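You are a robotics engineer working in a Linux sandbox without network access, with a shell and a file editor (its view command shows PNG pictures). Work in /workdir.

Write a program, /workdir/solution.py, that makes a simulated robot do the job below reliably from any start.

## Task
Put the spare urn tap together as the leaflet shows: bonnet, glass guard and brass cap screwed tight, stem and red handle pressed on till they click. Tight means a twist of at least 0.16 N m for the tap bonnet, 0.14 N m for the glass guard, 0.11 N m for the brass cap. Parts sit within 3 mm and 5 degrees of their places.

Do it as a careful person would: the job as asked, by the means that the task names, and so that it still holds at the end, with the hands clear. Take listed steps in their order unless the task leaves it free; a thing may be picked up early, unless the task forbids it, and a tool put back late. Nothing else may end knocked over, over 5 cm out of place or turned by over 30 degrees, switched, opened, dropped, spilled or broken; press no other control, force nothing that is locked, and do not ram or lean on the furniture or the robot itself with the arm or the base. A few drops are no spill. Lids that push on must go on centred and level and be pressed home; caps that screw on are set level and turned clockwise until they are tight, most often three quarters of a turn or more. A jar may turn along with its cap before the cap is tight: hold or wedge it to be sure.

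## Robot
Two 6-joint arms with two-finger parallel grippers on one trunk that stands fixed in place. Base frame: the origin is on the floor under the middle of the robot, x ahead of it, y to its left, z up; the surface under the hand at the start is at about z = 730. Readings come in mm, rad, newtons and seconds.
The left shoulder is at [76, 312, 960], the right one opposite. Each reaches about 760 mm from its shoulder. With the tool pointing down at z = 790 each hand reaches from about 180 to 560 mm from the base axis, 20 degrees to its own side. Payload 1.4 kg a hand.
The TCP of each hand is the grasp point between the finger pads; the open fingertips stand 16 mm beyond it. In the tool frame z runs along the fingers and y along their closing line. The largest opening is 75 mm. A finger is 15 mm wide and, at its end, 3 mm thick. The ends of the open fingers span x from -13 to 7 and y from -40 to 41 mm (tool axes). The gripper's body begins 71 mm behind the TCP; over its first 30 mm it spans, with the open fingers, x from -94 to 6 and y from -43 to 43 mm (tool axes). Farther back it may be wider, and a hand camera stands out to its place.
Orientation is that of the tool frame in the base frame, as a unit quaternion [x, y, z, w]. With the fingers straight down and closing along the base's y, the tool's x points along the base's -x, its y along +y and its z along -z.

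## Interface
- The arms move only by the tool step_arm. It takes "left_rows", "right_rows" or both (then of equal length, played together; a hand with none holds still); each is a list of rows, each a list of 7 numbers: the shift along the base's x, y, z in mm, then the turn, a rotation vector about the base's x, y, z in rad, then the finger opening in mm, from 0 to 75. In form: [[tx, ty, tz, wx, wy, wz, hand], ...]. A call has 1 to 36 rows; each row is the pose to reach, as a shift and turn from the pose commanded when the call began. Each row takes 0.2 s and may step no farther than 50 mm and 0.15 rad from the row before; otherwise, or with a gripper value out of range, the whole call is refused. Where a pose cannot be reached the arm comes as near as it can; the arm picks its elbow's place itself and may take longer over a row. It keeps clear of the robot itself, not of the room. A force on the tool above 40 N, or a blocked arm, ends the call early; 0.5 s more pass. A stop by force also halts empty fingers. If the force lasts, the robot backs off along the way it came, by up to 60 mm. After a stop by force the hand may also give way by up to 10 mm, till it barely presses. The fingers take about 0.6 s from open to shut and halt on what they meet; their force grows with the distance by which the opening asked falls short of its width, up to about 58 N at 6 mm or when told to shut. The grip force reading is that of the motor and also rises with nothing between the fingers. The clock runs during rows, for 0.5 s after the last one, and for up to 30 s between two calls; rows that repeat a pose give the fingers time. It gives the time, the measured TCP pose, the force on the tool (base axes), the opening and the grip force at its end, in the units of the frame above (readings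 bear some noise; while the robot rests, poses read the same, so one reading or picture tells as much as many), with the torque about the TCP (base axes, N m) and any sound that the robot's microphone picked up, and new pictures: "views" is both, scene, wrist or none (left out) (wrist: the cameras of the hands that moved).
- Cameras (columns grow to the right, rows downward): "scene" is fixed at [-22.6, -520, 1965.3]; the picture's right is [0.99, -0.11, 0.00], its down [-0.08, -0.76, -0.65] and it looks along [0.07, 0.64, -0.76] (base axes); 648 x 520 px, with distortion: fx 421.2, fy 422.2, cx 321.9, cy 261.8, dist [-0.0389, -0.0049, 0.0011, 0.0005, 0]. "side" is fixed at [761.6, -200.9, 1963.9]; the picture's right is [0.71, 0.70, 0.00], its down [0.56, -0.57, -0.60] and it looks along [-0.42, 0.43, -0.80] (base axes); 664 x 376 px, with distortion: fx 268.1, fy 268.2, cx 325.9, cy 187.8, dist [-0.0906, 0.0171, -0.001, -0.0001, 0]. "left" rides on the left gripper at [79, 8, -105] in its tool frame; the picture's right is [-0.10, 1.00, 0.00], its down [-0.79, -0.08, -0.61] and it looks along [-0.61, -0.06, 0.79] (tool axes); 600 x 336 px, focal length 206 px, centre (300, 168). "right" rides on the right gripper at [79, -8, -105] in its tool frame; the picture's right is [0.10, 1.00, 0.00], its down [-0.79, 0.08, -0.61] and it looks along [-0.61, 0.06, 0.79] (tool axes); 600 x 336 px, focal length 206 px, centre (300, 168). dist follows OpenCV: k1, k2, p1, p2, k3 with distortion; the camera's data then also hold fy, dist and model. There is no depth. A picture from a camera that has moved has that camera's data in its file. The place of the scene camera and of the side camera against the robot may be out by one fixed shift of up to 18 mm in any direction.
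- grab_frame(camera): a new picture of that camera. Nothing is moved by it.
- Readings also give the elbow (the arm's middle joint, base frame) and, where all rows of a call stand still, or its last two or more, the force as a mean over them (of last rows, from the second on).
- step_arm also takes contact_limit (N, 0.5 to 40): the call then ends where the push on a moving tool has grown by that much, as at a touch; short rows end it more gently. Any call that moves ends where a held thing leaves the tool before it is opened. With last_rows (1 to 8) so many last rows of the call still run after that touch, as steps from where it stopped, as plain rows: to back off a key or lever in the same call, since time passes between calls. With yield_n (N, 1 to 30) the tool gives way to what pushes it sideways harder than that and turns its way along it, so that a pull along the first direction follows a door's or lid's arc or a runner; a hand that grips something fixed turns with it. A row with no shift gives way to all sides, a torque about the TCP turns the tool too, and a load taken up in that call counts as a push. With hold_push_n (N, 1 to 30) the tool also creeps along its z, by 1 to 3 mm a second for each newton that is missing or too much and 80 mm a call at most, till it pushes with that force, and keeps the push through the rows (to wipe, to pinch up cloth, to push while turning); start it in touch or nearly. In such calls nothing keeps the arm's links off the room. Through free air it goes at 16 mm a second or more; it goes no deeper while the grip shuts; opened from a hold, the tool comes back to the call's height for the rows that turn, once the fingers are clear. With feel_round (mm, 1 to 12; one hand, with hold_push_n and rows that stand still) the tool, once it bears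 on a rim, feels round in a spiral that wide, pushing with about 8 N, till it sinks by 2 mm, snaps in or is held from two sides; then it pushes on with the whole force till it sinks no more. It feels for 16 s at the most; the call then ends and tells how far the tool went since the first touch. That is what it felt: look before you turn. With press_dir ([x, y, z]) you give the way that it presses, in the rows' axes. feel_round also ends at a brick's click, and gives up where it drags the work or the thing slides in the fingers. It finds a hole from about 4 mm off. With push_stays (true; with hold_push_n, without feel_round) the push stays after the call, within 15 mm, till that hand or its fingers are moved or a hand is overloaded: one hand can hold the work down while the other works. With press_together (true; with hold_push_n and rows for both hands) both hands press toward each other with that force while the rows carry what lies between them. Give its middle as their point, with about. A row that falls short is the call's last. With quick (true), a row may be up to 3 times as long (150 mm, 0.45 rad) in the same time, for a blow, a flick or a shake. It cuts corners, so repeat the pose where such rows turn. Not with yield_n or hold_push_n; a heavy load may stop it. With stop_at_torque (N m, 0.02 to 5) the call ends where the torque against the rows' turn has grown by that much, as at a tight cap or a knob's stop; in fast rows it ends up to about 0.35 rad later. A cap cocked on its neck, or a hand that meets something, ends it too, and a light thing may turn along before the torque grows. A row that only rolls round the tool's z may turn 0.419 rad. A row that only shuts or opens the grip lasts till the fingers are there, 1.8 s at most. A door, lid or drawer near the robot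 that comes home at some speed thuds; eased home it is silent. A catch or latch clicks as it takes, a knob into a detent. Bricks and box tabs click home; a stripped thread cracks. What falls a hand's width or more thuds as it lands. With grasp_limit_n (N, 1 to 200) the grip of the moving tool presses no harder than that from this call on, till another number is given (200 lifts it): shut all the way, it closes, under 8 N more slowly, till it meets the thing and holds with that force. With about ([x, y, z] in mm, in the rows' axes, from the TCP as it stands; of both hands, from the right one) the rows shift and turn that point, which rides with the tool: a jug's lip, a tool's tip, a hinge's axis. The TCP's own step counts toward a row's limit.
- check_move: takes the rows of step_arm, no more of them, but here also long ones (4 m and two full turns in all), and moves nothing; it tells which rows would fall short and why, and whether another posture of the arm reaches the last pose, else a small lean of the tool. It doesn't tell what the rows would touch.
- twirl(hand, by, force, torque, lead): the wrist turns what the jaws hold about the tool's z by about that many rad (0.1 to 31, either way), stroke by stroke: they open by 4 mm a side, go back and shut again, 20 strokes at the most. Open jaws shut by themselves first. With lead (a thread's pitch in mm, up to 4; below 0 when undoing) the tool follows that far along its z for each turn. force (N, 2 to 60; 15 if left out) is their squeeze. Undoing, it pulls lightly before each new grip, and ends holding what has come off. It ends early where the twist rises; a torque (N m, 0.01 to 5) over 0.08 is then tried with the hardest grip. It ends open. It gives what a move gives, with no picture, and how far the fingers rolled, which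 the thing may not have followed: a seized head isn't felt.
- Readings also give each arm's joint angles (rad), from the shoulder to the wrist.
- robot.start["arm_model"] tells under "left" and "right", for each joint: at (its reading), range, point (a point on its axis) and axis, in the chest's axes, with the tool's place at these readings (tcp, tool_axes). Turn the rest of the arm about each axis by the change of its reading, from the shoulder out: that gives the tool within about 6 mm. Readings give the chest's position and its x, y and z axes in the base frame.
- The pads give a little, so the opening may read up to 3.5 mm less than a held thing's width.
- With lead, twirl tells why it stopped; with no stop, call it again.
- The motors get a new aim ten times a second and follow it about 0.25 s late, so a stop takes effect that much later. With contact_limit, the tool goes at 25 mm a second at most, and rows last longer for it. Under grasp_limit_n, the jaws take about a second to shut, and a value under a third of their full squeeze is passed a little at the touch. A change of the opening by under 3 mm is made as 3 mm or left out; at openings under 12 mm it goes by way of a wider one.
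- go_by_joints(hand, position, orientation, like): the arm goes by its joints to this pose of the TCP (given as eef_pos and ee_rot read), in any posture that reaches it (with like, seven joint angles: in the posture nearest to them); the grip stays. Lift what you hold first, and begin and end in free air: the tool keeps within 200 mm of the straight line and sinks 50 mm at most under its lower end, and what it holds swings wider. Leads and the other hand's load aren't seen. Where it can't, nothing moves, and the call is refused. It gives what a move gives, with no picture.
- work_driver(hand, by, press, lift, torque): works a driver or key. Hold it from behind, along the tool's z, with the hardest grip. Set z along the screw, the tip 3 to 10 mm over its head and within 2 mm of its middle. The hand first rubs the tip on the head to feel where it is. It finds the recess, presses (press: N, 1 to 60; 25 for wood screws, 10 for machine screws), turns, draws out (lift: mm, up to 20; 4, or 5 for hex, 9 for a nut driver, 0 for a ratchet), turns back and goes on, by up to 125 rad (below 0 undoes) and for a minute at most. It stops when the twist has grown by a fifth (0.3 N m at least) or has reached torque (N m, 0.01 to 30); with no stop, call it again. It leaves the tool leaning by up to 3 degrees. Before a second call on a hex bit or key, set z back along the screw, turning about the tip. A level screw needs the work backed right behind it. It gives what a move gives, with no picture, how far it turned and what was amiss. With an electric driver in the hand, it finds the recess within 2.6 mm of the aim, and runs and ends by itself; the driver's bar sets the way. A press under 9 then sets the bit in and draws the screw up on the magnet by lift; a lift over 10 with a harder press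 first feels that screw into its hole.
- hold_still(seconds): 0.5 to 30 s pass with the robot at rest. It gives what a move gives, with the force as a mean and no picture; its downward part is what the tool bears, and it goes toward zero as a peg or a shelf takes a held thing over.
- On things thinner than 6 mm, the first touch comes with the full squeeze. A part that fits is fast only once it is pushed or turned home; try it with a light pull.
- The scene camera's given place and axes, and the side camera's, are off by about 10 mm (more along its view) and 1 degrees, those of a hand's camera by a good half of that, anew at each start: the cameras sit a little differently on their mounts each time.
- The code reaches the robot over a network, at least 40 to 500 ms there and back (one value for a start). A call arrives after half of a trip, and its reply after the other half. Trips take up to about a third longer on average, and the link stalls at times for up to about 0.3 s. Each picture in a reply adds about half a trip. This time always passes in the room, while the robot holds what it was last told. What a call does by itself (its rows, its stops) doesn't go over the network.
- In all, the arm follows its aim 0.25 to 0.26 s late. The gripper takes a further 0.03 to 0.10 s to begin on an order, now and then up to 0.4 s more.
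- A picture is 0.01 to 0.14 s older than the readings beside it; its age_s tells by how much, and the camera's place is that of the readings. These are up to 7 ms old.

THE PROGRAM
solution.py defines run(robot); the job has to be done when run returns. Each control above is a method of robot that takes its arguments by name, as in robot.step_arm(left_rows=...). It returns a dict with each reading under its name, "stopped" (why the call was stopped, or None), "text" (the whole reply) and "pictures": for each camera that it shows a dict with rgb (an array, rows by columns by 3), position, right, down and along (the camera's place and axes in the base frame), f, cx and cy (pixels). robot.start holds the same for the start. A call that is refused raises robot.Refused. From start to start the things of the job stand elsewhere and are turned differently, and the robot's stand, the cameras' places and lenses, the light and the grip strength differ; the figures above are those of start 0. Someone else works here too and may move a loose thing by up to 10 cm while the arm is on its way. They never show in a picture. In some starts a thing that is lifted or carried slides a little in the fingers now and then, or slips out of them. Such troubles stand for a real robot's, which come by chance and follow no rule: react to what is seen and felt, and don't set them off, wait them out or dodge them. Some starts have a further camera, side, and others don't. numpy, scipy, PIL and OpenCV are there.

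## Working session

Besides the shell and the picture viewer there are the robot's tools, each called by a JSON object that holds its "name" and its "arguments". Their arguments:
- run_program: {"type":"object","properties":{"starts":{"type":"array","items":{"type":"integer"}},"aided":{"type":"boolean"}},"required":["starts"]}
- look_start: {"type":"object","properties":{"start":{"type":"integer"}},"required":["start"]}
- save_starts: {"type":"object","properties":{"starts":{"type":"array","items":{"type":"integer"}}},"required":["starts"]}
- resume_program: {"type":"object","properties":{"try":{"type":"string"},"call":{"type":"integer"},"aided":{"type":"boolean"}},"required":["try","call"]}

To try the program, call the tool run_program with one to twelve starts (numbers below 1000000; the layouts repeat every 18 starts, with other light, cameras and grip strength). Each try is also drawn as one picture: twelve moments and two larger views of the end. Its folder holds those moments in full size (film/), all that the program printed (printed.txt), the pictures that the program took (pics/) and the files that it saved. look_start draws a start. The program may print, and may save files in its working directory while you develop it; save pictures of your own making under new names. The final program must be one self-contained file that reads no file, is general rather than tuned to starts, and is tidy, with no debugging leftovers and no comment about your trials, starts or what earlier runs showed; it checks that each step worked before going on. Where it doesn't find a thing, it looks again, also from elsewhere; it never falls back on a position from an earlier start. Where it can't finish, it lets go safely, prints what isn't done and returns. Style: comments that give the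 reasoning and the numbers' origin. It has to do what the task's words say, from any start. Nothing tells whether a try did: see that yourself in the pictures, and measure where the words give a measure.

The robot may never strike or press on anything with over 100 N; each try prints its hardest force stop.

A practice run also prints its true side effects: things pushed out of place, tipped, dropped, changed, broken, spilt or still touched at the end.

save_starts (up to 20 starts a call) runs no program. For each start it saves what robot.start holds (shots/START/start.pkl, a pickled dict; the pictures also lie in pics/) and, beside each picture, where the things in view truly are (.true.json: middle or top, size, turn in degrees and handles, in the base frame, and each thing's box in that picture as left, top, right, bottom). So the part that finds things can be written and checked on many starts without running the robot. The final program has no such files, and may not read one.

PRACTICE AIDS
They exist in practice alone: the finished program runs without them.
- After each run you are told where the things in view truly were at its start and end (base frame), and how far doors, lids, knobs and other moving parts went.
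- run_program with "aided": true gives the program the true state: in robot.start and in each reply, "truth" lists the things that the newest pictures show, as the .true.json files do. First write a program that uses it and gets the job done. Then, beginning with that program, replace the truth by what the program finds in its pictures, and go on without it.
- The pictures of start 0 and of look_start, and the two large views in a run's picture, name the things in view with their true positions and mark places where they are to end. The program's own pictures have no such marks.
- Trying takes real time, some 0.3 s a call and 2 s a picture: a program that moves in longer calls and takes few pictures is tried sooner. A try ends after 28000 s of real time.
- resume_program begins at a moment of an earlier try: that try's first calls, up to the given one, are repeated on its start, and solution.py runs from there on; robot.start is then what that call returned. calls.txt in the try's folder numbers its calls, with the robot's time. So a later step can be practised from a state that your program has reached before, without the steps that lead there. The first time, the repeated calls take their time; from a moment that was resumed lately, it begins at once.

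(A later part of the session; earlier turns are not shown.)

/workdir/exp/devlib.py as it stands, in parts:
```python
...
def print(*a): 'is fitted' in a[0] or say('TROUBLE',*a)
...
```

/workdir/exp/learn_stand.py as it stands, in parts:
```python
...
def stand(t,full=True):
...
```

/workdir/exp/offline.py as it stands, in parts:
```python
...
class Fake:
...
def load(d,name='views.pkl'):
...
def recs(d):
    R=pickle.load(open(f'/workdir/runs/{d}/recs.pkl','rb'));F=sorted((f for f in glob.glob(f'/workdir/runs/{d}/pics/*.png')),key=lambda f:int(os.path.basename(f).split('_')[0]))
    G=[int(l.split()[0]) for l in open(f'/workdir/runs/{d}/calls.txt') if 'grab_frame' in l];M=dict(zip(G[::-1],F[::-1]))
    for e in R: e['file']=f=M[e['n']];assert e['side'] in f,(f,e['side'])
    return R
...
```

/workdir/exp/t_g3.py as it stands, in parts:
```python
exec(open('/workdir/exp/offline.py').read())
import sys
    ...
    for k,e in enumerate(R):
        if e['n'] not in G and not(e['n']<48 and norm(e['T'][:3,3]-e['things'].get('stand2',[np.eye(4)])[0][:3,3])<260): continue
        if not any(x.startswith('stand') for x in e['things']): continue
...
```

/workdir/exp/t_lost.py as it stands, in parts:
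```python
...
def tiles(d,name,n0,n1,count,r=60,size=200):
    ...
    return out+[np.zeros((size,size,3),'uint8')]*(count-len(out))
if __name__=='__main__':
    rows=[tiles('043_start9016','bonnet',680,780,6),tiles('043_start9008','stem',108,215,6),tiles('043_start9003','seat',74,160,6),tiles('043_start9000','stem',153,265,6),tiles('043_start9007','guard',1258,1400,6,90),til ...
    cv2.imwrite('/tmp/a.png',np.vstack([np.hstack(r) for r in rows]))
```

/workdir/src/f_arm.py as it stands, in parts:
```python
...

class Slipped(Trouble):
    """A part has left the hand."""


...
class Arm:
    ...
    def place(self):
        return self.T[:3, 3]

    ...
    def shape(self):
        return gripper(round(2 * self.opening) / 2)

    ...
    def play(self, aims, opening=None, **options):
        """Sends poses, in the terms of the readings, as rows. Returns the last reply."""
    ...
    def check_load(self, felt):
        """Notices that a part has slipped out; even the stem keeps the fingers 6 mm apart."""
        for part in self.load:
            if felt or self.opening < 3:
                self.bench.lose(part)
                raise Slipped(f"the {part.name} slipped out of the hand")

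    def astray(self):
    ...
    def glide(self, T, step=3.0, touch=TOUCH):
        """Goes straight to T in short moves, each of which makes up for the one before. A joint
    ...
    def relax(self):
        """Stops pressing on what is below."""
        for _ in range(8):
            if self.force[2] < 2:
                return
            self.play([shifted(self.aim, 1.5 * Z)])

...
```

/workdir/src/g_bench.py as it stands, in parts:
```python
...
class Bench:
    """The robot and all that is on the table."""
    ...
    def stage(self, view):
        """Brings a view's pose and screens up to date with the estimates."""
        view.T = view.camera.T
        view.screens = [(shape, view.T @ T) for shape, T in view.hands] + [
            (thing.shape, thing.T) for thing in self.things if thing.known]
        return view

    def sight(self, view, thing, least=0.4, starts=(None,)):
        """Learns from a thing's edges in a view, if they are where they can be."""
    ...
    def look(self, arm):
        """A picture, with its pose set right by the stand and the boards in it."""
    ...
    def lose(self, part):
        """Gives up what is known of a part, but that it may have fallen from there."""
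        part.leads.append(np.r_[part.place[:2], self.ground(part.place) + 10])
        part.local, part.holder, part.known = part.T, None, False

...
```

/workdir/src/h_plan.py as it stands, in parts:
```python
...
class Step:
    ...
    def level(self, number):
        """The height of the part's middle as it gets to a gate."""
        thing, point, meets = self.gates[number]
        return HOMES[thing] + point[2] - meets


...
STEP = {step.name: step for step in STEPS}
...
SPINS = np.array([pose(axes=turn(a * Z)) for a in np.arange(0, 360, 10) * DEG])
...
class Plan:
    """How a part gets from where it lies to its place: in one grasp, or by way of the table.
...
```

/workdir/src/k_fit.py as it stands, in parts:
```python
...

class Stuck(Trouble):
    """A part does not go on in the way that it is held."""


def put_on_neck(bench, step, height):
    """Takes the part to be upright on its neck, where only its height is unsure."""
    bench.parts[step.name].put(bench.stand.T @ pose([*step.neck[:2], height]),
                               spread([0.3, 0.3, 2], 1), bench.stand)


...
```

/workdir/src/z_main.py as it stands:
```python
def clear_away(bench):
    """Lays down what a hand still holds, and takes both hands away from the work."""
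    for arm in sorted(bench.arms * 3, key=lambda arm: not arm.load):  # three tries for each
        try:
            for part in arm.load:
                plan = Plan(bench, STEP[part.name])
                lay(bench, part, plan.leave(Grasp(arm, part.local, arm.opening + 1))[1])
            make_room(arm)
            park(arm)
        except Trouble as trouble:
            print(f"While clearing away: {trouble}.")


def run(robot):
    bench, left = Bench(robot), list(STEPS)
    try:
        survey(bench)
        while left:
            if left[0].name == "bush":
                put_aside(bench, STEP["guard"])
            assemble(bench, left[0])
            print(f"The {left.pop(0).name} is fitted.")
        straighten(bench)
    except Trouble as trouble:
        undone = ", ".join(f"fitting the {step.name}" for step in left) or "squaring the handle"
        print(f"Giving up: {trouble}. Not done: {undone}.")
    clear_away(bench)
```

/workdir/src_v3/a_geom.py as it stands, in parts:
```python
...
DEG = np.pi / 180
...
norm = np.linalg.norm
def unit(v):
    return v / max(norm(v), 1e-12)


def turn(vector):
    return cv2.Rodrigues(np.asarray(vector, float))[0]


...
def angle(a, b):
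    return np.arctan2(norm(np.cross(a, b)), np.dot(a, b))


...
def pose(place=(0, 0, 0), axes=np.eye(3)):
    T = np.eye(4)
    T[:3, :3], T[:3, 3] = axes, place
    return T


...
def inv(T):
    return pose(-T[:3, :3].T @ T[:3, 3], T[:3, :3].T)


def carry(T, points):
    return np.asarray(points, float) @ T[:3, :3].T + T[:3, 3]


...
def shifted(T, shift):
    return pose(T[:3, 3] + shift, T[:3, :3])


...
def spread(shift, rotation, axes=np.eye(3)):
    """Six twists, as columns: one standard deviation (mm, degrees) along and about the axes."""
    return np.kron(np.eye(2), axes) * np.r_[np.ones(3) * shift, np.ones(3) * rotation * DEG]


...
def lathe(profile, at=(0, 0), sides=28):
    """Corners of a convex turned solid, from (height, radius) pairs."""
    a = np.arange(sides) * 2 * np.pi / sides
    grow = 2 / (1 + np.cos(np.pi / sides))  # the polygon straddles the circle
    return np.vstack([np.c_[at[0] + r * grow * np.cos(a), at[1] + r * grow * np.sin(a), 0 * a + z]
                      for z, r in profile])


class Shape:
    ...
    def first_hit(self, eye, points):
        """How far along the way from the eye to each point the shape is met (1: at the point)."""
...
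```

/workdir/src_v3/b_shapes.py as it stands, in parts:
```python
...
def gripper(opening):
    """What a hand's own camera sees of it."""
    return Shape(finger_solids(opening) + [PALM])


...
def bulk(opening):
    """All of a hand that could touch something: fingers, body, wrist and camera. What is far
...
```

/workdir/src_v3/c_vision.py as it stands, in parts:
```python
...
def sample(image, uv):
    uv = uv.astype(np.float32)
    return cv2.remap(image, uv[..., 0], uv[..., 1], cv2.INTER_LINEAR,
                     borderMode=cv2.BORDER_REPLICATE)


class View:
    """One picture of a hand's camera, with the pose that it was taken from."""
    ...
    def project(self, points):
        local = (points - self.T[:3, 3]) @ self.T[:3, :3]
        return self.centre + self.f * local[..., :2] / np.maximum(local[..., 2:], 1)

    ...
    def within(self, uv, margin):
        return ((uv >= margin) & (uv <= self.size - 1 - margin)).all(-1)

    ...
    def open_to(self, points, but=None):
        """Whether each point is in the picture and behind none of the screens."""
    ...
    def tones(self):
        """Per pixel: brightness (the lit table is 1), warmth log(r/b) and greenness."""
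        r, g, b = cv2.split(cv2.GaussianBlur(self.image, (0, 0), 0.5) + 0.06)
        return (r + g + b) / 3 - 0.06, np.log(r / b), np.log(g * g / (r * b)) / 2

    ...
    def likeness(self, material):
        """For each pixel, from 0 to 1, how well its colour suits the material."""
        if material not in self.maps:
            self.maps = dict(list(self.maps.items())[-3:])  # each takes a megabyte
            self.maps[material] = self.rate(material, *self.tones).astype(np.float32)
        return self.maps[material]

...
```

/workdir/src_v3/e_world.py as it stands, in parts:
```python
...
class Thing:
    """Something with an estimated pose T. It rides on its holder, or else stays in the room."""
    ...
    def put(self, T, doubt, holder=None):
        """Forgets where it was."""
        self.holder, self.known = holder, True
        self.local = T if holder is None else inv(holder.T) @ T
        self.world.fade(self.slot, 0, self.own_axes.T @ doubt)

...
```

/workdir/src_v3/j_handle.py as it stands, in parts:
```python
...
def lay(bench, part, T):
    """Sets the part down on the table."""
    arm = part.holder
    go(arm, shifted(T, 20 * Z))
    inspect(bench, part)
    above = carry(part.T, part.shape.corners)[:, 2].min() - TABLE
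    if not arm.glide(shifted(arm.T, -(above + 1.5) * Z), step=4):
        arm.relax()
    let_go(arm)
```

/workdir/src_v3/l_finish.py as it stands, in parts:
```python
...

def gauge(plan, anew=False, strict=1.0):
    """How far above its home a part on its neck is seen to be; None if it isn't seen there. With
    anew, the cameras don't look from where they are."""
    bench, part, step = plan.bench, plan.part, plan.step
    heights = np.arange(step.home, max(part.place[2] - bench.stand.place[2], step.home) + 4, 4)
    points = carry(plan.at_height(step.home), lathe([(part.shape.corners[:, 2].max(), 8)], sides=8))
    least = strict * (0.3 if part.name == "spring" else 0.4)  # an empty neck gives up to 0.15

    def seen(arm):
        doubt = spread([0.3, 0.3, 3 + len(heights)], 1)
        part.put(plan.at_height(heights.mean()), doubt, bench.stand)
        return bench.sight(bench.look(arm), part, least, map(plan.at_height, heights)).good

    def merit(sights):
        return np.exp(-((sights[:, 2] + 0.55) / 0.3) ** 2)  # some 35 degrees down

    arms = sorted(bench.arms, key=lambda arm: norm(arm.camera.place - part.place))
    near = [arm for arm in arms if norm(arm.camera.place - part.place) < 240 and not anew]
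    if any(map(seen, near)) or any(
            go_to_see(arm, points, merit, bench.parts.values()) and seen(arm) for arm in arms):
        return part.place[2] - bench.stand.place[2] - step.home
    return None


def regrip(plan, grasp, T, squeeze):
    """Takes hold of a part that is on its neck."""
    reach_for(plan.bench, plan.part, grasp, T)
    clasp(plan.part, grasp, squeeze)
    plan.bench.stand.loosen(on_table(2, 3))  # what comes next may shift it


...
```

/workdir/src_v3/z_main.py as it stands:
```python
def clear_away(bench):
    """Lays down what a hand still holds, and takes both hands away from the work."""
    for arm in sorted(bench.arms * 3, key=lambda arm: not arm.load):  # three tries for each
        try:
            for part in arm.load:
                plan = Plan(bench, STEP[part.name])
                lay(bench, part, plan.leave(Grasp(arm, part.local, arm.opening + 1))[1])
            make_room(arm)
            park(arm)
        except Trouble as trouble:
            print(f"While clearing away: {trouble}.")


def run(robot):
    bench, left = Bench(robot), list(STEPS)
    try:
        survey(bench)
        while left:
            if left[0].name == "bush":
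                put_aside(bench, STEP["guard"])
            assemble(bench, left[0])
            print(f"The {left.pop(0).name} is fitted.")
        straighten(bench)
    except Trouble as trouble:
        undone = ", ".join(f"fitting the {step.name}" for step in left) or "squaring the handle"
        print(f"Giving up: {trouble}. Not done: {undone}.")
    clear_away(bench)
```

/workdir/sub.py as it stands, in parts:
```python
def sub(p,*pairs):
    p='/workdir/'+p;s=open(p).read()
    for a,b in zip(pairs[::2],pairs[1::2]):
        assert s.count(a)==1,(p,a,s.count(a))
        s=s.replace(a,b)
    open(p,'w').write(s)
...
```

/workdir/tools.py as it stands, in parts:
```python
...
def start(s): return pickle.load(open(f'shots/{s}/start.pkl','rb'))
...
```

```bash
cd /workdir && export OMP_NUM_THREADS=1; sed -i "s/get('stand2'/get('stand'/; s/\[:3,3\])<260)/[:3,3])<300)/" exp/t_g3.py && python exp/t_g3.py /workdir/exp/gset.pkl 026 027 028 032 043 | cut -c1-600; cat > exp/t_g4.py <<'E'
exec(open('/workdir/exp/offline.py').read())
import sys,collections
def build(o):
    b=Bench(Fake(start(0)));b.stand.put(o['stand'],spread(.1,.01))
    for n,T in o['on'].items(): b.parts[n].put(T,spread(.1,.1),b.stand)
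    v=View({**o['pic'],'rgb':cv2.imread(o['file'])[...,::-1]},o['T']);v.camera=Thing(b.world,'view',None);v.camera.put(o['T'],spread(.3,.07))
    v.hands=[(gripper(o['hands'][0][0]),o['hands'][0][1]),(bulk(o['hands'][1][0]),o['hands'][1][1])];v.arm=0;return b,b.stage(v)
def colour(view,part):
    pts=carry(part.T,part.shape.skin);eye=view.T[:3,3]
    pts=pts[part.shape.first_hit(carry(inv(part.T),eye),part.shape.skin)>1-1/norm(eye-part.place)]
    pts=pts[view.open_to(pts,part.shape)]
    if len(pts)<3: return np.nan,np.nan,0
    uv=view.project(pts)[None]
    return sample(view.likeness(part.shape.materials[0]),uv).mean(),np.percentile(sample(view.tones[0],uv),25),len(pts)
if __name__=='__main__':
  D=collections.defaultdict(list)
  for o in pickle.load(open('exp/gset.pkl','rb')):
    if len(D[o['name'],o['state']])>=45: continue
    b,v=build(o);st=STEP[o['name']];p=b.parts[st.name];at=lambda h:b.stand.T@pose([*st.neck[:2],h])
    hs=np.arange(st.home,st.home+12,4);p.put(at(hs.mean()),spread([.3,.3,6],1),b.stand)
    f=b.sight(v,p,0.0,map(at,hs));h=p.place[2]-730-st.home
    if f.seen<0.15: continue
    D[o['name'],o['state']].append((f.support,h,*colour(v,p)[:2],o['d'][4:]+'#%d'%o['n']))
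  for k in sorted(D):
    a=np.array([x[:4] for x in D[k]])
    if not len(a): continue
    q=[0,5,25,50] if k[1]=='on' else [50,75,95,100]
    print(k,len(a),'sup',np.percentile(a[:,0],q).round(2),'col',np.nanpercentile(a[:,2],q).round(2),'light',np.nanpercentile(a[:,3],q).round(2))
    if k[1]=='off': print('     ',[tuple(np.round(x[:4],2).tolist()) for x in sorted(D[k],reverse=True)[:4]])
E
python exp/t_g4.py
```

```text
[(('bonnet', 'off'), 26), (('bonnet', 'on'), 42), (('bush', 'cocked'), 3), (('bush', 'off'), 226), (('bush', 'on'), 22), (('cap', 'off'), 39), (('cap', 'on'), 40), (('guard', 'off'), 25), (('guard', 'on'), 39), (('handle', 'off'), 42), (('handle', 'on'), 135), (('seat', 'cocked'), 2), (('seat', 'off'), 67), (('seat', 'on'), 32), (('spring', 'off'), 33), (('spring', 'on'), 26), (('stem', 'off'), 39), (('stem', 'on'), 33), (('tube', 'off'), 24), (('tube', 'on'), 25)]
('bonnet', 'off') 26 sup [0.08 0.16 0.2  0.21] col [0.16 0.21 0.3  0.31] light [0.46 0.56 0.7  0.78]
      [(0.21, 6.88, 0.3, 0.28), (0.2, 3.42, 0.17, 0.36), (0.19, 2.25, 0.26, 0.37), (0.19, 5.15, 0.19, 0.32)]
('bonnet', 'on') 42 sup [0.54 0.57 0.74 0.85] col [0.72 0.75 0.79 0.81] light [0.09 0.1  0.14 0.16]
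('bush', 'cocked') 3 sup [0.64 0.76 0.87 0.89] col [0.87 0.88 0.88 0.88] light [0.3  0.33 0.36 0.36]
('bush', 'off') 45 sup [0.01 0.02 0.02 0.07] col [0.   0.   0.   0.18] light [0.34 0.64 0.82 0.97]
      [(0.07, 12.95, 0.18, 0.35), (0.02, 4.31, 0.0, 0.75), (0.02, 2.09, 0.0, 0.61), (0.02, -2.27, 0.0, 0.24)]
('bush', 'on') 22 sup [0.67 0.69 0.78 0.85] col [0.61 0.66 0.76 0.81] light [0.13 0.14 0.17 0.26]
('cap', 'off') 39 sup [0.01 0.02 0.12 0.17] col [0.   0.   0.09 0.15] light [0.34 0.46 0.76 0.93]
      [(0.17, 22.81, 0.15, 0.63), (0.14, 4.58, 0.13, 0.58), (0.12, 6.77, 0.09, 0.59), (0.03, 9.88, 0.01, 0.93)]
('cap', 'on') 40 sup [0.51 0.57 0.69 0.77] col [0.47 0.5  0.6  0.66] light [0.19 0.2  0.24 0.28]
('guard', 'off') 25 sup [0.21 0.24 0.33 0.34] col [0.45 0.5  0.56 0.64] light [0.42 0.54 0.61 0.62]
      [(0.34, 6.14, 0.51, 0.62), (0.33, 6.56, 0.56, 0.39), (0.32, 1.74, 0.64, 0.41), (0.25, 1.07, 0.5, 0.43)]
('guard', 'on') 39 sup [0.49 0.51 0.56 0.59] col [0.57 0.59 0.66 0.69] light [0.3  0.32 0.36 0.39]
('handle', 'off') 42 sup [0.01 0.01 0.01 0.04] col [0.   0.   0.   0.02] light [0.39 0.7  0.98 1.  ]
      [(0.04, 7.37, 0.0, 0.67), (0.02, 4.77, 0.0, 1.0), (0.01, 7.82, 0.0, 1.0), (0.01, 8.17, 0.0, 0.84)]
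('handle', 'on') 45 sup [0.43 0.65 0.8  0.86] col [0.11 0.43 0.58 0.71] light [0.16 0.17 0.21 0.25]
('seat', 'cocked') 2 sup [0.62 0.67 0.71 0.72] col [0.53 0.57 0.61 0.62] light [0.77 0.77 0.78 0.78]
('seat', 'off') 45 sup [0.21 0.27 0.38 0.39] col [0.   0.03 0.15 0.22] light [0.19 0.48 0.81 0.92]
      [(0.39, 9.92, 0.07, 0.19), (0.38, -3.89, 0.02, 0.1), (0.38, 9.5, 0.14, 0.2), (0.38, -4.06, 0.0, 0.13)]
('seat', 'on') 32 sup [0.32 0.41 0.57 0.69] col [0.   0.05 0.28 0.47] light [0.44 0.51 0.65 0.75]
('spring', 'off') 32 sup [0.17 0.23 0.51 0.56] col [0.8  0.87 0.95 1.  ] light [0.18 0.22 0.41 0.58]
      [(0.56, 2.59, 0.87, 0.21), (0.52, 2.34, 0.8, 0.19), (0.49, -11.49, 0.85, 0.14), (0.45, -1.32, 0.92, 0.23)]
('spring', 'on') 26 sup [0.34 0.35 0.49 0.59] col [0.73 0.77 0.86 0.91] light [0.23 0.26 0.37 0.41]
('stem', 'off') 39 sup [0.03 0.1  0.15 0.22] col [0.03 0.14 0.24 0.39] light [0.69 0.84 1.   1.08]
      [(0.22, 9.96, 0.39, 0.25), (0.18, 8.78, 0.23, 0.45), (0.15, 7.86, 0.16, 0.47), (0.15, 1.69, 0.32, 0.31)]
('stem', 'on') 33 sup [0.4  0.59 0.81 0.89] col [0.4  0.53 0.66 0.71] light [0.12 0.13 0.16 0.16]
('tube', 'off') 24 sup [0.14 0.18 0.23 0.34] col [0.   0.   0.01 0.15] light [0.65 0.78 0.92 0.98]
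      [(0.34, 5.92, 0.0, 0.51), (0.23, 5.94, 0.0, 0.92), (0.21, 4.41, 0.01, 0.74), (0.21, 1.99, 0.0, 0.53)]
('tube', 'on') 25 sup [0.53 0.58 0.72 0.77] col [0.11 0.3  0.45 0.53] light [0.51 0.51 0.55 0.6 ]
```

```bash
cd /workdir && export OMP_NUM_THREADS=1; cat > exp/t_g5.py <<'E'
exec(open('/workdir/exp/t_g4.py').read().split("if __name__")[0])
def middle(view,part):
    eye=view.T[:3,3];sk=part.shape.skin;le=carry(inv(part.T),eye);w=unit(le*[1,1,0]);r=part.shape.corners[:,0].max()
    zs=np.linspace(part.shape.corners[:,2].min(),part.shape.corners[:,2].max(),24)
    pts=carry(part.T,[r*turn(a*Z)@w+z*Z for z in zs for a in (-.3,0,.3)])
    pts=pts[view.open_to(pts,part.shape)]
    if len(pts)<3: return np.nan,np.nan
    uv=view.project(pts)[None];return np.median(sample(view.tones[0],uv)),sample(view.likeness('finger'),uv).mean()
D=collections.defaultdict(list);tiles=[]
for o in pickle.load(open('exp/gset.pkl','rb')):
    if o['name'] not in('seat','spring','guard'): continue
    b,v=build(o);st=STEP[o['name']];p=b.parts[st.name];at=lambda h:b.stand.T@pose([*st.neck[:2],h])
    hs=np.arange(st.home,st.home+12,4);p.put(at(hs.mean()),spread([.3,.3,6],1),b.stand)
    f=b.sight(v,p,0.0,map(at,hs));h=p.place[2]-730-st.home
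    if f.seen<0.15: continue
    m=middle(v,p);D[o['name'],o['state']].append((f.support,h,*m,o['d'][4:]+'#%d'%o['n']))
    if (o['state']=='off' and f.support>0.33) or (o['state']=='on' and f.support<0.42):
        im=np.clip(255*(np.maximum(v.image,0)/1.35)**0.7,0,255).astype('uint8')[...,::-1].copy();u=v.project(p.place);s=75/((p.shape.radius+15)*v.f/norm(p.place-v.T[:3,3]));M=np.array([[-s,0,75+s*u[0]],[0,-s,75+s*u[1]]])
        t=cv2.warpAffine(im,M,(150,150),flags=cv2.INTER_CUBIC);cv2.putText(t,f"{o['name']} {o['state']} {f.support:.2f} L{m[0]:.2f}",(2,11),0,.35,(0,255,255));tiles.append(t)
for k in sorted(D):
    a=np.array([x[:4] for x in D[k]]);q=[0,5,25,50] if k[1]=='on' else [50,75,95,100]
    print(k,len(a),'sup',np.percentile(a[:,0],q).round(2),'light',np.nanpercentile(a[:,2],[0,5,25,50,75,95,100]).round(2))
    print('     ',[tuple(np.round(x[:4],2).tolist()) for x in (sorted(D[k],reverse=True)[:8] if k[1]=='off' else sorted(D[k],key=lambda x:x[2])[:3])])
tiles+=[tiles[0]*0]*(-len(tiles)%8);cv2.imwrite('/tmp/a.png',np.vstack([np.hstack(tiles[i:i+8]) for i in range(0,len(tiles),8)]))
E
python exp/t_g5.py
```

```text
('guard', 'off') 25 sup [0.21 0.24 0.33 0.34] light [0.52 0.52 0.57 0.62 0.67 0.71 0.72]
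      [(0.34, 6.14, 0.62, 0.16), (0.33, 6.56, 0.53, 0.32), (0.32, 1.74, 0.72, 0.08), (0.25, 1.07, 0.57, 0.29), (0.25, 1.19, 0.61, 0.22), (0.25, 1.16, 0.52, 0.39), (0.24, 0.71, 0.63, 0.2), (0.24, -0.69, 0.58, 0.27)]
('guard', 'on') 39 sup [0.49 0.51 0.56 0.59] light [0.4  0.41 0.46 0.49 0.55 0.61 0.67]
      [(0.59, 1.4, 0.4, 0.64), (0.59, 7.59, 0.4, 0.67), (0.59, 0.87, 0.42, 0.65)]
('seat', 'cocked') 2 sup [0.62 0.67 0.71 0.72] light [0.98 0.98 0.98 0.99 0.99 0.99 0.99]
      [(0.72, 9.78, 0.98, 0.01), (0.53, 11.0, 0.99, 0.03)]
('seat', 'off') 63 sup [0.22 0.27 0.38 0.39] light [0.02 0.06 0.11 0.15 0.23 0.42 0.53]
      [(0.39, 9.92, 0.21, 0.71), (0.38, -3.89, 0.15, 0.85), (0.38, -4.46, 0.12, 0.84), (0.38, 9.5, 0.11, 0.62), (0.38, -4.06, 0.21, 0.86), (0.33, 10.0, 0.19, 0.54), (0.31, -4.17, 0.2, 0.89), (0.3, 10.36, 0.28, 0.64)]
('seat', 'on') 32 sup [0.32 0.41 0.57 0.69] light [0.5  0.52 0.72 0.97 1.11 1.22 1.25]
      [(0.51, -0.7, 0.5, 0.44), (0.32, -0.64, 0.51, 0.42), (0.4, -3.75, 0.54, 0.34)]
('spring', 'off') 32 sup [0.17 0.23 0.51 0.56] light [0.09 0.13 0.14 0.15 0.18 0.24 0.27]
      [(0.56, 2.59, nan, nan), (0.52, 2.34, 0.14, 1.0), (0.49, -11.49, 0.15, 1.0), (0.45, -1.32, 0.17, 1.0), (0.42, 2.78, 0.21, 0.99), (0.29, 5.29, 0.26, 0.94), (0.28, 9.24, 0.13, 1.0), (0.23, -0.59, 0.14, 1.0)]
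('spring', 'on') 26 sup [0.34 0.35 0.49 0.59] light [0.19 0.48 0.59 0.67 0.89 1.07 1.15]
      [(0.5, 10.69, 0.19, 0.66), (0.6, 0.81, 0.48, 0.45), (0.67, 0.58, 0.49, 0.48)]
```

View /tmp/a.png

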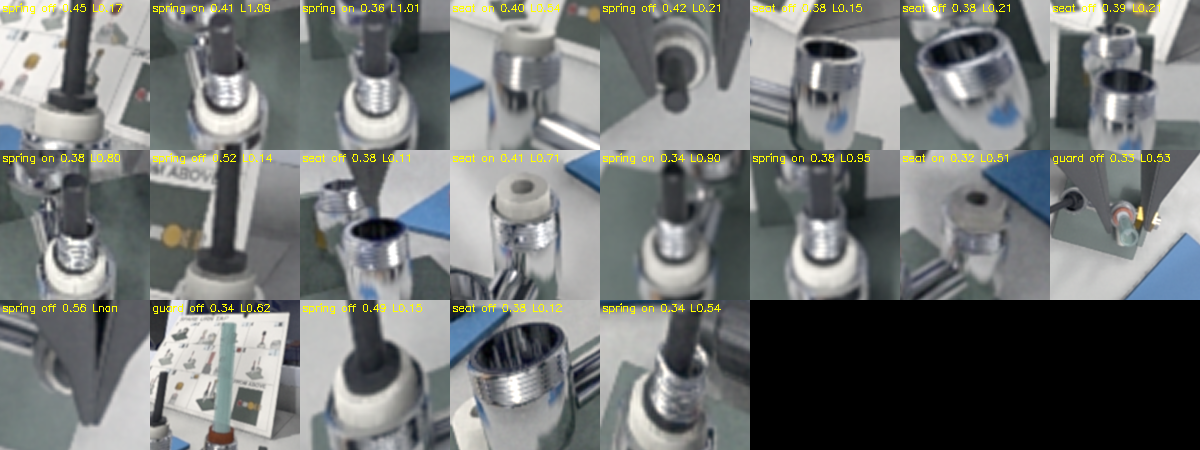

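```bash
cd /workdir && export OMP_NUM_THREADS=1; cat > exp/t_g6.py <<'E'
exec(open('/workdir/exp/t_g4.py').read().split("if __name__")[0])
S=[o for o in pickle.load(open('exp/gset.pkl','rb')) if o['name']=='bush' and o['state']!='off']
for d,n0,n1 in(('043_start9003',1071,1165),('043_start9013',777,875),('043_start9016',1370,1800)):
    for e in recs(d):
        if n0<e['n']<n1 and e['truth'][NAMES['bush']]['tilt']>15:
            st=e['things']['stand'][0];c=carry(st,[0,19.2,91]);v=View({**e['pic'],'rgb':cv2.imread(e['file'])[...,::-1]},e['T'])
            if norm(c-e['T'][:3,3])<220 and v.within(v.project(c),25) and (c-e['T'][:3,3])@e['T'][:3,2]>40 and sum(o['d']==d for o in S)<8:
                S.append(dict(d=d,n=e['n'],name='bush',state='cocked',file=e['file'],pic=e['pic'],T=e['T'],hands=e['hands'],stand=st,on={n:T for n,(T,on) in e['things'].items() if on and n in('handle','bonnet')},truth=e['truth'][NAMES['bush']]))
for o in S:
    b,v=build(o);st=STEP['bush'];p=b.parts['bush'];at=lambda h:b.stand.T@pose([*st.neck[:2],h]);res=[]
    for sh,rot,lean in((.3,1,0),(1,12,0),(1,12,20)):
        p.put(at(st.home+2),spread([sh,sh,4],np.array([rot,rot,1])),b.stand)
        starts=[at(st.home+h) for h in(0,4)]+[at(st.home+3)@pose(axes=turn(lean*DEG*turn(a*Z)@X)) for a in np.arange(0,360,60)*DEG if lean]
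        f=b.sight(v,p,0.0,starts);top=carry(p.T,p.shape.corners)[:,2].max()-730-st.home-6.8
        res.append(f'sup{f.support:.2f} tilt{angle(p.T[:3,2],Z)/DEG:3.0f} top{top:4.1f}')
    if f.seen>.15: print(o['d'][4:],o['n'],o['state'],o['truth']['tilt'],'|'.join(res),'seen%.2f'%f.seen)
E
python exp/t_g6.py
```

```text
Traceback (most recent call last):
  File "/workdir/exp/t_g6.py", line 6, in <module>
    st=e['things']['stand'][0];c=carry(st,[0,19.2,91]);v=View({**e['pic'],'rgb':cv2.imread(e['file'])[...,::-1]},e['T'])
       ~~~~~~~~~~~^^^^^^^^^
KeyError: 'stand'
```

```bash
cd /workdir && export OMP_NUM_THREADS=1; sed -i "s/if n0<e\['n'\]<n1 and/if n0<e['n']<n1 and 'stand' in e['things'] and/" exp/t_g6.py && python exp/t_g6.py
```

```text
start14 758 on 0 sup0.79 tilt  0 top 0.4|sup0.82 tilt  1 top 0.6|sup0.82 tilt  1 top 0.6 seen0.51
start16 708 on 0 sup0.92 tilt  0 top 0.3|sup0.92 tilt  1 top 0.5|sup0.92 tilt  1 top 0.5 seen0.45
start17 693 on 0 sup0.72 tilt  0 top 0.1|sup0.75 tilt  1 top 0.3|sup0.78 tilt  1 top 0.4 seen0.49
start7 692 on 0 sup0.93 tilt  0 top 0.5|sup0.93 tilt  0 top 0.7|sup0.93 tilt  0 top 0.7 seen0.49
start20 706 on 0 sup0.78 tilt  0 top 0.0|sup0.81 tilt  1 top 0.4|sup0.81 tilt  1 top 0.4 seen0.53
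start21 654 on 0 sup0.91 tilt  0 top 0.0|sup0.90 tilt  0 top 0.2|sup0.91 tilt  0 top 0.2 seen0.47
start27 702 on 0 sup0.73 tilt  0 top 0.9|sup0.77 tilt  1 top 1.1|sup0.77 tilt  1 top 1.1 seen0.52
start28 758 on 0 sup0.84 tilt  0 top 0.6|sup0.86 tilt  1 top 0.8|sup0.86 tilt  1 top 0.8 seen0.49
start29 908 on 0 sup0.87 tilt  0 top 0.7|sup0.86 tilt  1 top 0.9|sup0.87 tilt  1 top 1.0 seen0.49
start30 765 on 0 sup0.95 tilt  0 top 0.9|sup0.97 tilt  1 top 1.3|sup0.97 tilt  1 top 1.4 seen0.47
start36 696 on 0 sup0.87 tilt  0 top 0.2|sup0.86 tilt  1 top 0.4|sup0.86 tilt  1 top 0.4 seen0.49
start37 663 on 0 sup0.67 tilt  0 top 0.6|sup0.67 tilt  2 top 1.0|sup0.68 tilt  2 top 1.1 seen0.49
start40 708 on 0 sup0.84 tilt  0 top 0.8|sup0.86 tilt  1 top 0.9|sup0.86 tilt  1 top 1.0 seen0.52
start41 625 on 0 sup0.69 tilt  0 top 0.8|sup0.73 tilt  2 top 1.0|sup0.73 tilt  2 top 1.0 seen0.50
start42 726 on 0 sup0.87 tilt  0 top-0.0|sup0.84 tilt  1 top 0.3|sup0.84 tilt  1 top 0.3 seen0.48
start51 701 on 0 sup0.86 tilt  0 top 0.7|sup0.87 tilt  0 top 0.8|sup0.86 tilt  0 top 0.8 seen0.47
start45 716 on 0 sup0.78 tilt  0 top 0.7|sup0.84 tilt  3 top 1.2|sup0.84 tilt  3 top 1.2 seen0.51
start46 705 on 0 sup0.78 tilt  0 top 0.5|sup0.79 tilt  1 top 0.7|sup0.79 tilt  1 top 0.7 seen0.50
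start48 731 on 0 sup0.80 tilt  0 top-0.0|sup0.82 tilt  3 top 0.7|sup0.83 tilt  3 top 0.7 seen0.47
start52 791 on 0 sup0.79 tilt  0 top-0.5|sup0.78 tilt  3 top 0.1|sup0.79 tilt  3 top 0.2 seen0.49
start9000 1170 on 0 sup0.89 tilt  0 top-0.4|sup0.89 tilt  1 top-0.1|sup0.89 tilt  1 top-0.1 seen0.52
start9003 1071 cocked 23 sup0.65 tilt  0 top 3.1|sup0.74 tilt 13 top 5.2|sup0.80 tilt 10 top 5.3 seen0.59
start9007 1139 on 0 sup0.87 tilt  0 top-0.1|sup0.85 tilt  1 top 0.1|sup0.85 tilt  1 top 0.1 seen0.51
start9013 777 cocked 22 sup0.89 tilt  1 top 3.8|sup0.90 tilt  2 top 4.1|sup0.90 tilt  2 top 4.1 seen0.53
start9016 1370 cocked 28 sup0.57 tilt  0 top 2.1|sup0.86 tilt 19 top 6.9|sup0.86 tilt 17 top 6.2 seen0.56
start9003 1099 cocked 22 sup0.61 tilt  0 top 3.7|sup0.63 tilt 13 top 5.3|sup0.83 tilt 16 top 6.1 seen0.58
start9003 1118 cocked 22 sup0.25 tilt  0 top 5.2|sup0.82 tilt 21 top 7.1|sup0.82 tilt 21 top 7.1 seen0.62
start9003 1120 cocked 22 sup0.26 tilt  0 top 4.6|sup0.84 tilt 19 top 6.3|sup0.84 tilt 19 top 6.3 seen0.47
start9003 1127 cocked 22 sup0.30 tilt  0 top 4.2|sup0.88 tilt 18 top 6.3|sup0.88 tilt 18 top 6.3 seen0.24
start9003 1134 cocked 22 sup0.33 tilt  0 top 5.0|sup0.79 tilt 20 top 6.7|sup0.79 tilt 20 top 6.8 seen0.57
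start9003 1141 cocked 22 sup0.01 tilt  0 top 2.9|sup0.07 tilt  4 top 3.6|sup0.60 tilt 12 top 4.1 seen0.29
start9013 805 cocked 22 sup0.75 tilt  0 top 1.1|sup0.79 tilt  7 top 2.6|sup0.82 tilt  9 top 3.0 seen0.57
start9013 824 cocked 22 sup0.34 tilt  0 top 4.8|sup0.81 tilt 21 top 6.9|sup0.81 tilt 21 top 6.9 seen0.48
start9013 851 cocked 22 sup0.72 tilt  0 top 5.1|sup0.89 tilt 11 top 5.3|sup0.89 tilt 11 top 5.3 seen0.55
start9016 1401 cocked 27 sup0.71 tilt  0 top 2.2|sup0.87 tilt 14 top 5.7|sup0.87 tilt 14 top 5.7 seen0.59
start9016 1410 cocked 27 sup0.27 tilt  0 top 5.7|sup0.94 tilt 18 top 7.7|sup0.95 tilt 25 top 8.2 seen0.60
start9016 1435 cocked 43 sup0.58 tilt  0 top 3.5|sup0.72 tilt 12 top 5.3|sup0.72 tilt 12 top 5.3 seen0.57
start9016 1443 cocked 43 sup0.36 tilt  0 top 5.5|sup0.90 tilt 27 top 8.6|sup0.91 tilt 28 top 8.7 seen0.69
start9016 1445 cocked 43 sup0.24 tilt  0 top 6.4|sup0.91 tilt 38 top 9.6|sup0.91 tilt 38 top 9.5 seen0.68
start9016 1447 cocked 43 sup0.31 tilt  0 top 7.5|sup0.95 tilt 38 top 8.5|sup0.95 tilt 38 top 8.6 seen0.41
start9016 1449 cocked 43 sup0.19 tilt  0 top 3.7|sup0.95 tilt 38 top 8.4|sup0.95 tilt 38 top 8.4 seen0.35
```

```bash
cd /workdir && rm -rf src_v4 && cp -r src src_v4 && python - <<'E'
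from sub import *
sub('src/k_fit.py','''class Stuck(Trouble):
    """A part does not go on in the way that it is held."""


''','')
sub('src/f_arm.py','''class Slipped(Trouble):
''','''class Stuck(Trouble):
    """A part can't be fitted in the way that it is held."""


class Slipped(Trouble):
''','''            if felt or self.opening < 3:
                self.bench.lose(part)
                raise Slipped(f"the {part.name} slipped out of the hand")
''','''            if self.opening < 3:
                self.bench.lose(part)
                raise Slipped(f"the {part.name} slipped out of the hand")
            if felt:  # the robot also stops for a part that only gives way between the fingers
                self.play([self.aim] * 3)  # time for them to shut, if they are empty
                raise Stuck(f"the {part.name} has turned in the hand")
''')
sub('src/j_handle.py','''    if not arm.glide(shifted(arm.T, -(above + 1.5) * Z), step=4):
        arm.relax()
''','''    with suppress(Stuck):  # the table may turn it in the hand
        if not arm.glide(shifted(arm.T, -(above + 1.5) * Z), step=4):
            arm.relax()
''')
s=open('src/l_finish.py').read()
a,b=s.index('def gauge('),s.index('def regrip(')
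s=s[:a]+'''def looks_bright(view, part):
    """Whether a part's near side is bright. An empty neck or the bare stem may show edges like the
    seat's or the spring's, but has under 0.3 of the table's brightness there; they have 0.5."""
    radius, _, top = part.shape.corners.max(0)
    near = radius * unit(carry(inv(part.T), view.T[:3, 3]) * [1, 1, 0])
    points = carry(part.T, [turn(a * Z) @ near + z * Z
                            for a, z in product((-0.3, 0, 0.3), np.linspace(-top, top, 24))])
    points = points[view.open_to(points, part.shape)]
    return len(points) > 2 and np.median(sample(view.tones[0], view.project(points[None]))) > 0.35


def gauge(plan, anew=False):
    """How much too high the top of a part on its neck is seen to be; None if it isn't seen there.
    With anew, the cameras don't look from where they are."""
    bench, part, step = plan.bench, plan.part, plan.step
    heights = np.arange(step.home, max(part.place[2] - bench.stand.place[2], step.home) + 4, 4)
    points = carry(plan.at_height(step.home), lathe([(part.shape.corners[:, 2].max(), 8)], sides=8))
    faint = part.name in ("seat", "spring")  # the others have a support of 0.5 or more
    squat = part.name == "bush"  # it can jam askew, by some 25 degrees

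    def high():
        return carry(part.T, part.shape.corners)[:, 2].max() - points[0, 2]

    def seen(arm):
        doubt = spread([0.3, 0.3, 3 + len(heights)], 12 if squat else 1)
        part.put(plan.at_height(heights.mean()), doubt, bench.stand)
        starts = [*map(plan.at_height, heights)] + squat * [
            plan.at_height(step.home + 3) @ pose(axes=turn(20 * DEG * spin[:3, 0]))
            for spin in SPINS[::6]]
        view = bench.look(arm)
        return bench.sight(view, part, 0.25 if faint else 0.4, starts).good and high() > -6 and (
            not faint or looks_bright(view, part))

    def merit(sights):
        return np.exp(-((sights[:, 2] + 0.55) / 0.3) ** 2)  # some 35 degrees down

    arms = sorted(bench.arms, key=lambda arm: norm(arm.camera.place - part.place))
    near = [arm for arm in arms if norm(arm.camera.place - part.place) < 240 and not anew]
    if any(map(seen, near)) or any(
            go_to_see(arm, points, merit, bench.parts.values()) and seen(arm) for arm in arms):
        return high()
    return None


'''+s[b:]
open('src/l_finish.py','w').write(s)
E
cat > exp/t_g7.py <<'E'
exec(open('/workdir/exp/t_g4.py').read().split("if __name__")[0])
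S=pickle.load(open('exp/gset.pkl','rb'))
for d,n0,n1 in(('043_start9003',1071,1165),('043_start9013',777,875),('043_start9016',1370,1800)):
    for e in recs(d):
        if n0<e['n']<n1 and 'stand' in e['things'] and e['truth'][NAMES['bush']]['tilt']>15:
            st=e['things']['stand'][0];c=carry(st,[0,19.2,91]);v=View({**e['pic'],'rgb':cv2.imread(e['file'])[...,::-1]},e['T'])
            if norm(c-e['T'][:3,3])<220 and v.within(v.project(c),25) and (c-e['T'][:3,3])@e['T'][:3,2]>40 and sum(o['d']==d and o['state']=='cocked' for o in S)<8:
                S.append(dict(d=d,n=e['n'],name='bush',state='cocked',file=e['file'],pic=e['pic'],T=e['T'],hands=e['hands'],stand=st,on={n:T for n,(T,on) in e['things'].items() if on and n in('handle','bonnet')},truth=e['truth'][NAMES['bush']]))
D=collections.defaultdict(list)
go_to_see=lambda arm,*a: arm.side=='left'
class P:
    at_height=Plan.at_height
for o in S:
    k=o['name'],o['state']
    if len(D[k])>=70: continue
    b,v=build(o);p=P();p.bench,p.step,p.part=b,STEP[o['name']],b.parts[o['name']];b.look=lambda arm:b.stage(v)
    put_on_neck(b,p.step,p.step.level(0) if o['name']!='guard' else 160);h=gauge(p,anew=True)
    D[k].append(np.nan if h is None else h-(o['truth']['centre'][2]-730-p.step.home)*(k[1]=='on'))
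for k in sorted(D):
    a=np.array(D[k]);g=a[~np.isnan(a)]
    print(k,len(a),'seen',len(g),np.percentile(g,[0,5,50,95,100]).round(1) if len(g)>8 else g.round(1))
E
cat dev.py | head -8; export OMP_NUM_THREADS=1; time python exp/t_g7.py
```

```text
# loads the src modules into one namespace for offline work
import glob,sys,os
sys.path.insert(0,'/workdir')
from tools import *
for _f in sorted(glob.glob('/workdir/src/[a-y]_*.py')): exec(compile(open(_f).read(),_f,'exec'))
def draw(view,items,c=None,r=None,size=400,gam=0.7):
    im=np.clip(255*(np.maximum(view.image,0)/1.35)**gam,0,255).astype('uint8')
    if c is None:
('bonnet', 'off') 26 seen 0 []
('bonnet', 'on') 42 seen 42 [-1.2 -1.  -0.6  0.2  0.8]
('bush', 'cocked') 19 seen 18 [2.4 3.1 5.7 8.8 9.4]
('bush', 'off') 70 seen 0 []
('bush', 'on') 22 seen 22 [-1.3 -1.2 -0.6 -0.   0.1]
('cap', 'off') 39 seen 0 []
('cap', 'on') 40 seen 40 [-1.5 -1.2 -0.2  0.5  0.9]
('guard', 'off') 25 seen 0 []
('guard', 'on') 39 seen 39 [-7.3 -1.6 -0.2  0.7  4.6]
('handle', 'off') 42 seen 0 []
('handle', 'on') 70 seen 69 [-1.5 -1.1 -0.3  0.6  6.6]
('seat', 'cocked') 2 seen 2 [ 9.5 10.7]
('seat', 'off') 67 seen 5 [16.9 13.7 15.8 12.1 17.9]
('seat', 'on') 32 seen 32 [-4.3 -4.  -1.1 -0.2  0.4]
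('spring', 'off') 33 seen 3 [29.2 38.  36.8]
('spring', 'on') 26 seen 22 [-2.1 -1.7 -0.6  0.1  0.2]
('stem', 'off') 39 seen 0 []
('stem', 'on') 33 seen 33 [-2.1 -1.3 -0.5  0.1  1.4]
('tube', 'off') 24 seen 0 []
('tube', 'on') 25 seen 25 [-1.5 -1.  -0.2  1.   1.7]
real	4m54.159s
user	4m52.063s
sys	0m1.118s
```

```bash
cd /workdir; ls; wc -l src/*; cmp solution.py final_v4.py && echo same; cat build.sh
```

```text
__pycache__
build.sh
cal
dev.py
exp
final_v1.py
final_v2.py
final_v3.py
final_v4.py
mont.py
pics
runs
shots
solution.py
src
src_v2
src_v3
src_v4
start0
sub.py
tools.py
   187 src/a_geom.py
   102 src/b_shapes.py
   334 src/c_vision.py
   109 src/d_kinematics.py
   117 src/e_world.py
   299 src/f_arm.py
   299 src/g_bench.py
   301 src/h_plan.py
   207 src/i_find.py
   106 src/j_handle.py
   123 src/k_fit.py
   163 src/l_finish.py
    91 src/m_job.py
    27 src/z_main.py
  2465 total
same
#!/bin/bash
# ./build.sh exp/eN.py  -> experiment;   ./build.sh -> final
cd /workdir
if [ -n "$1" ]; then for f in src/*.py exp/devlib.py "$@"; do [ $f = src/z_main.py ] && sed "s/^def run(robot)/def real_run(robot)/" $f || cat $f; echo; echo; done > solution.py
else for f in src/*.py; do cat $f; echo; echo; done | sed -e :a -e '/^\n*$/{$d;N;ba' -e '}' > solution.py; fi
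python3 -m py_compile solution.py
```

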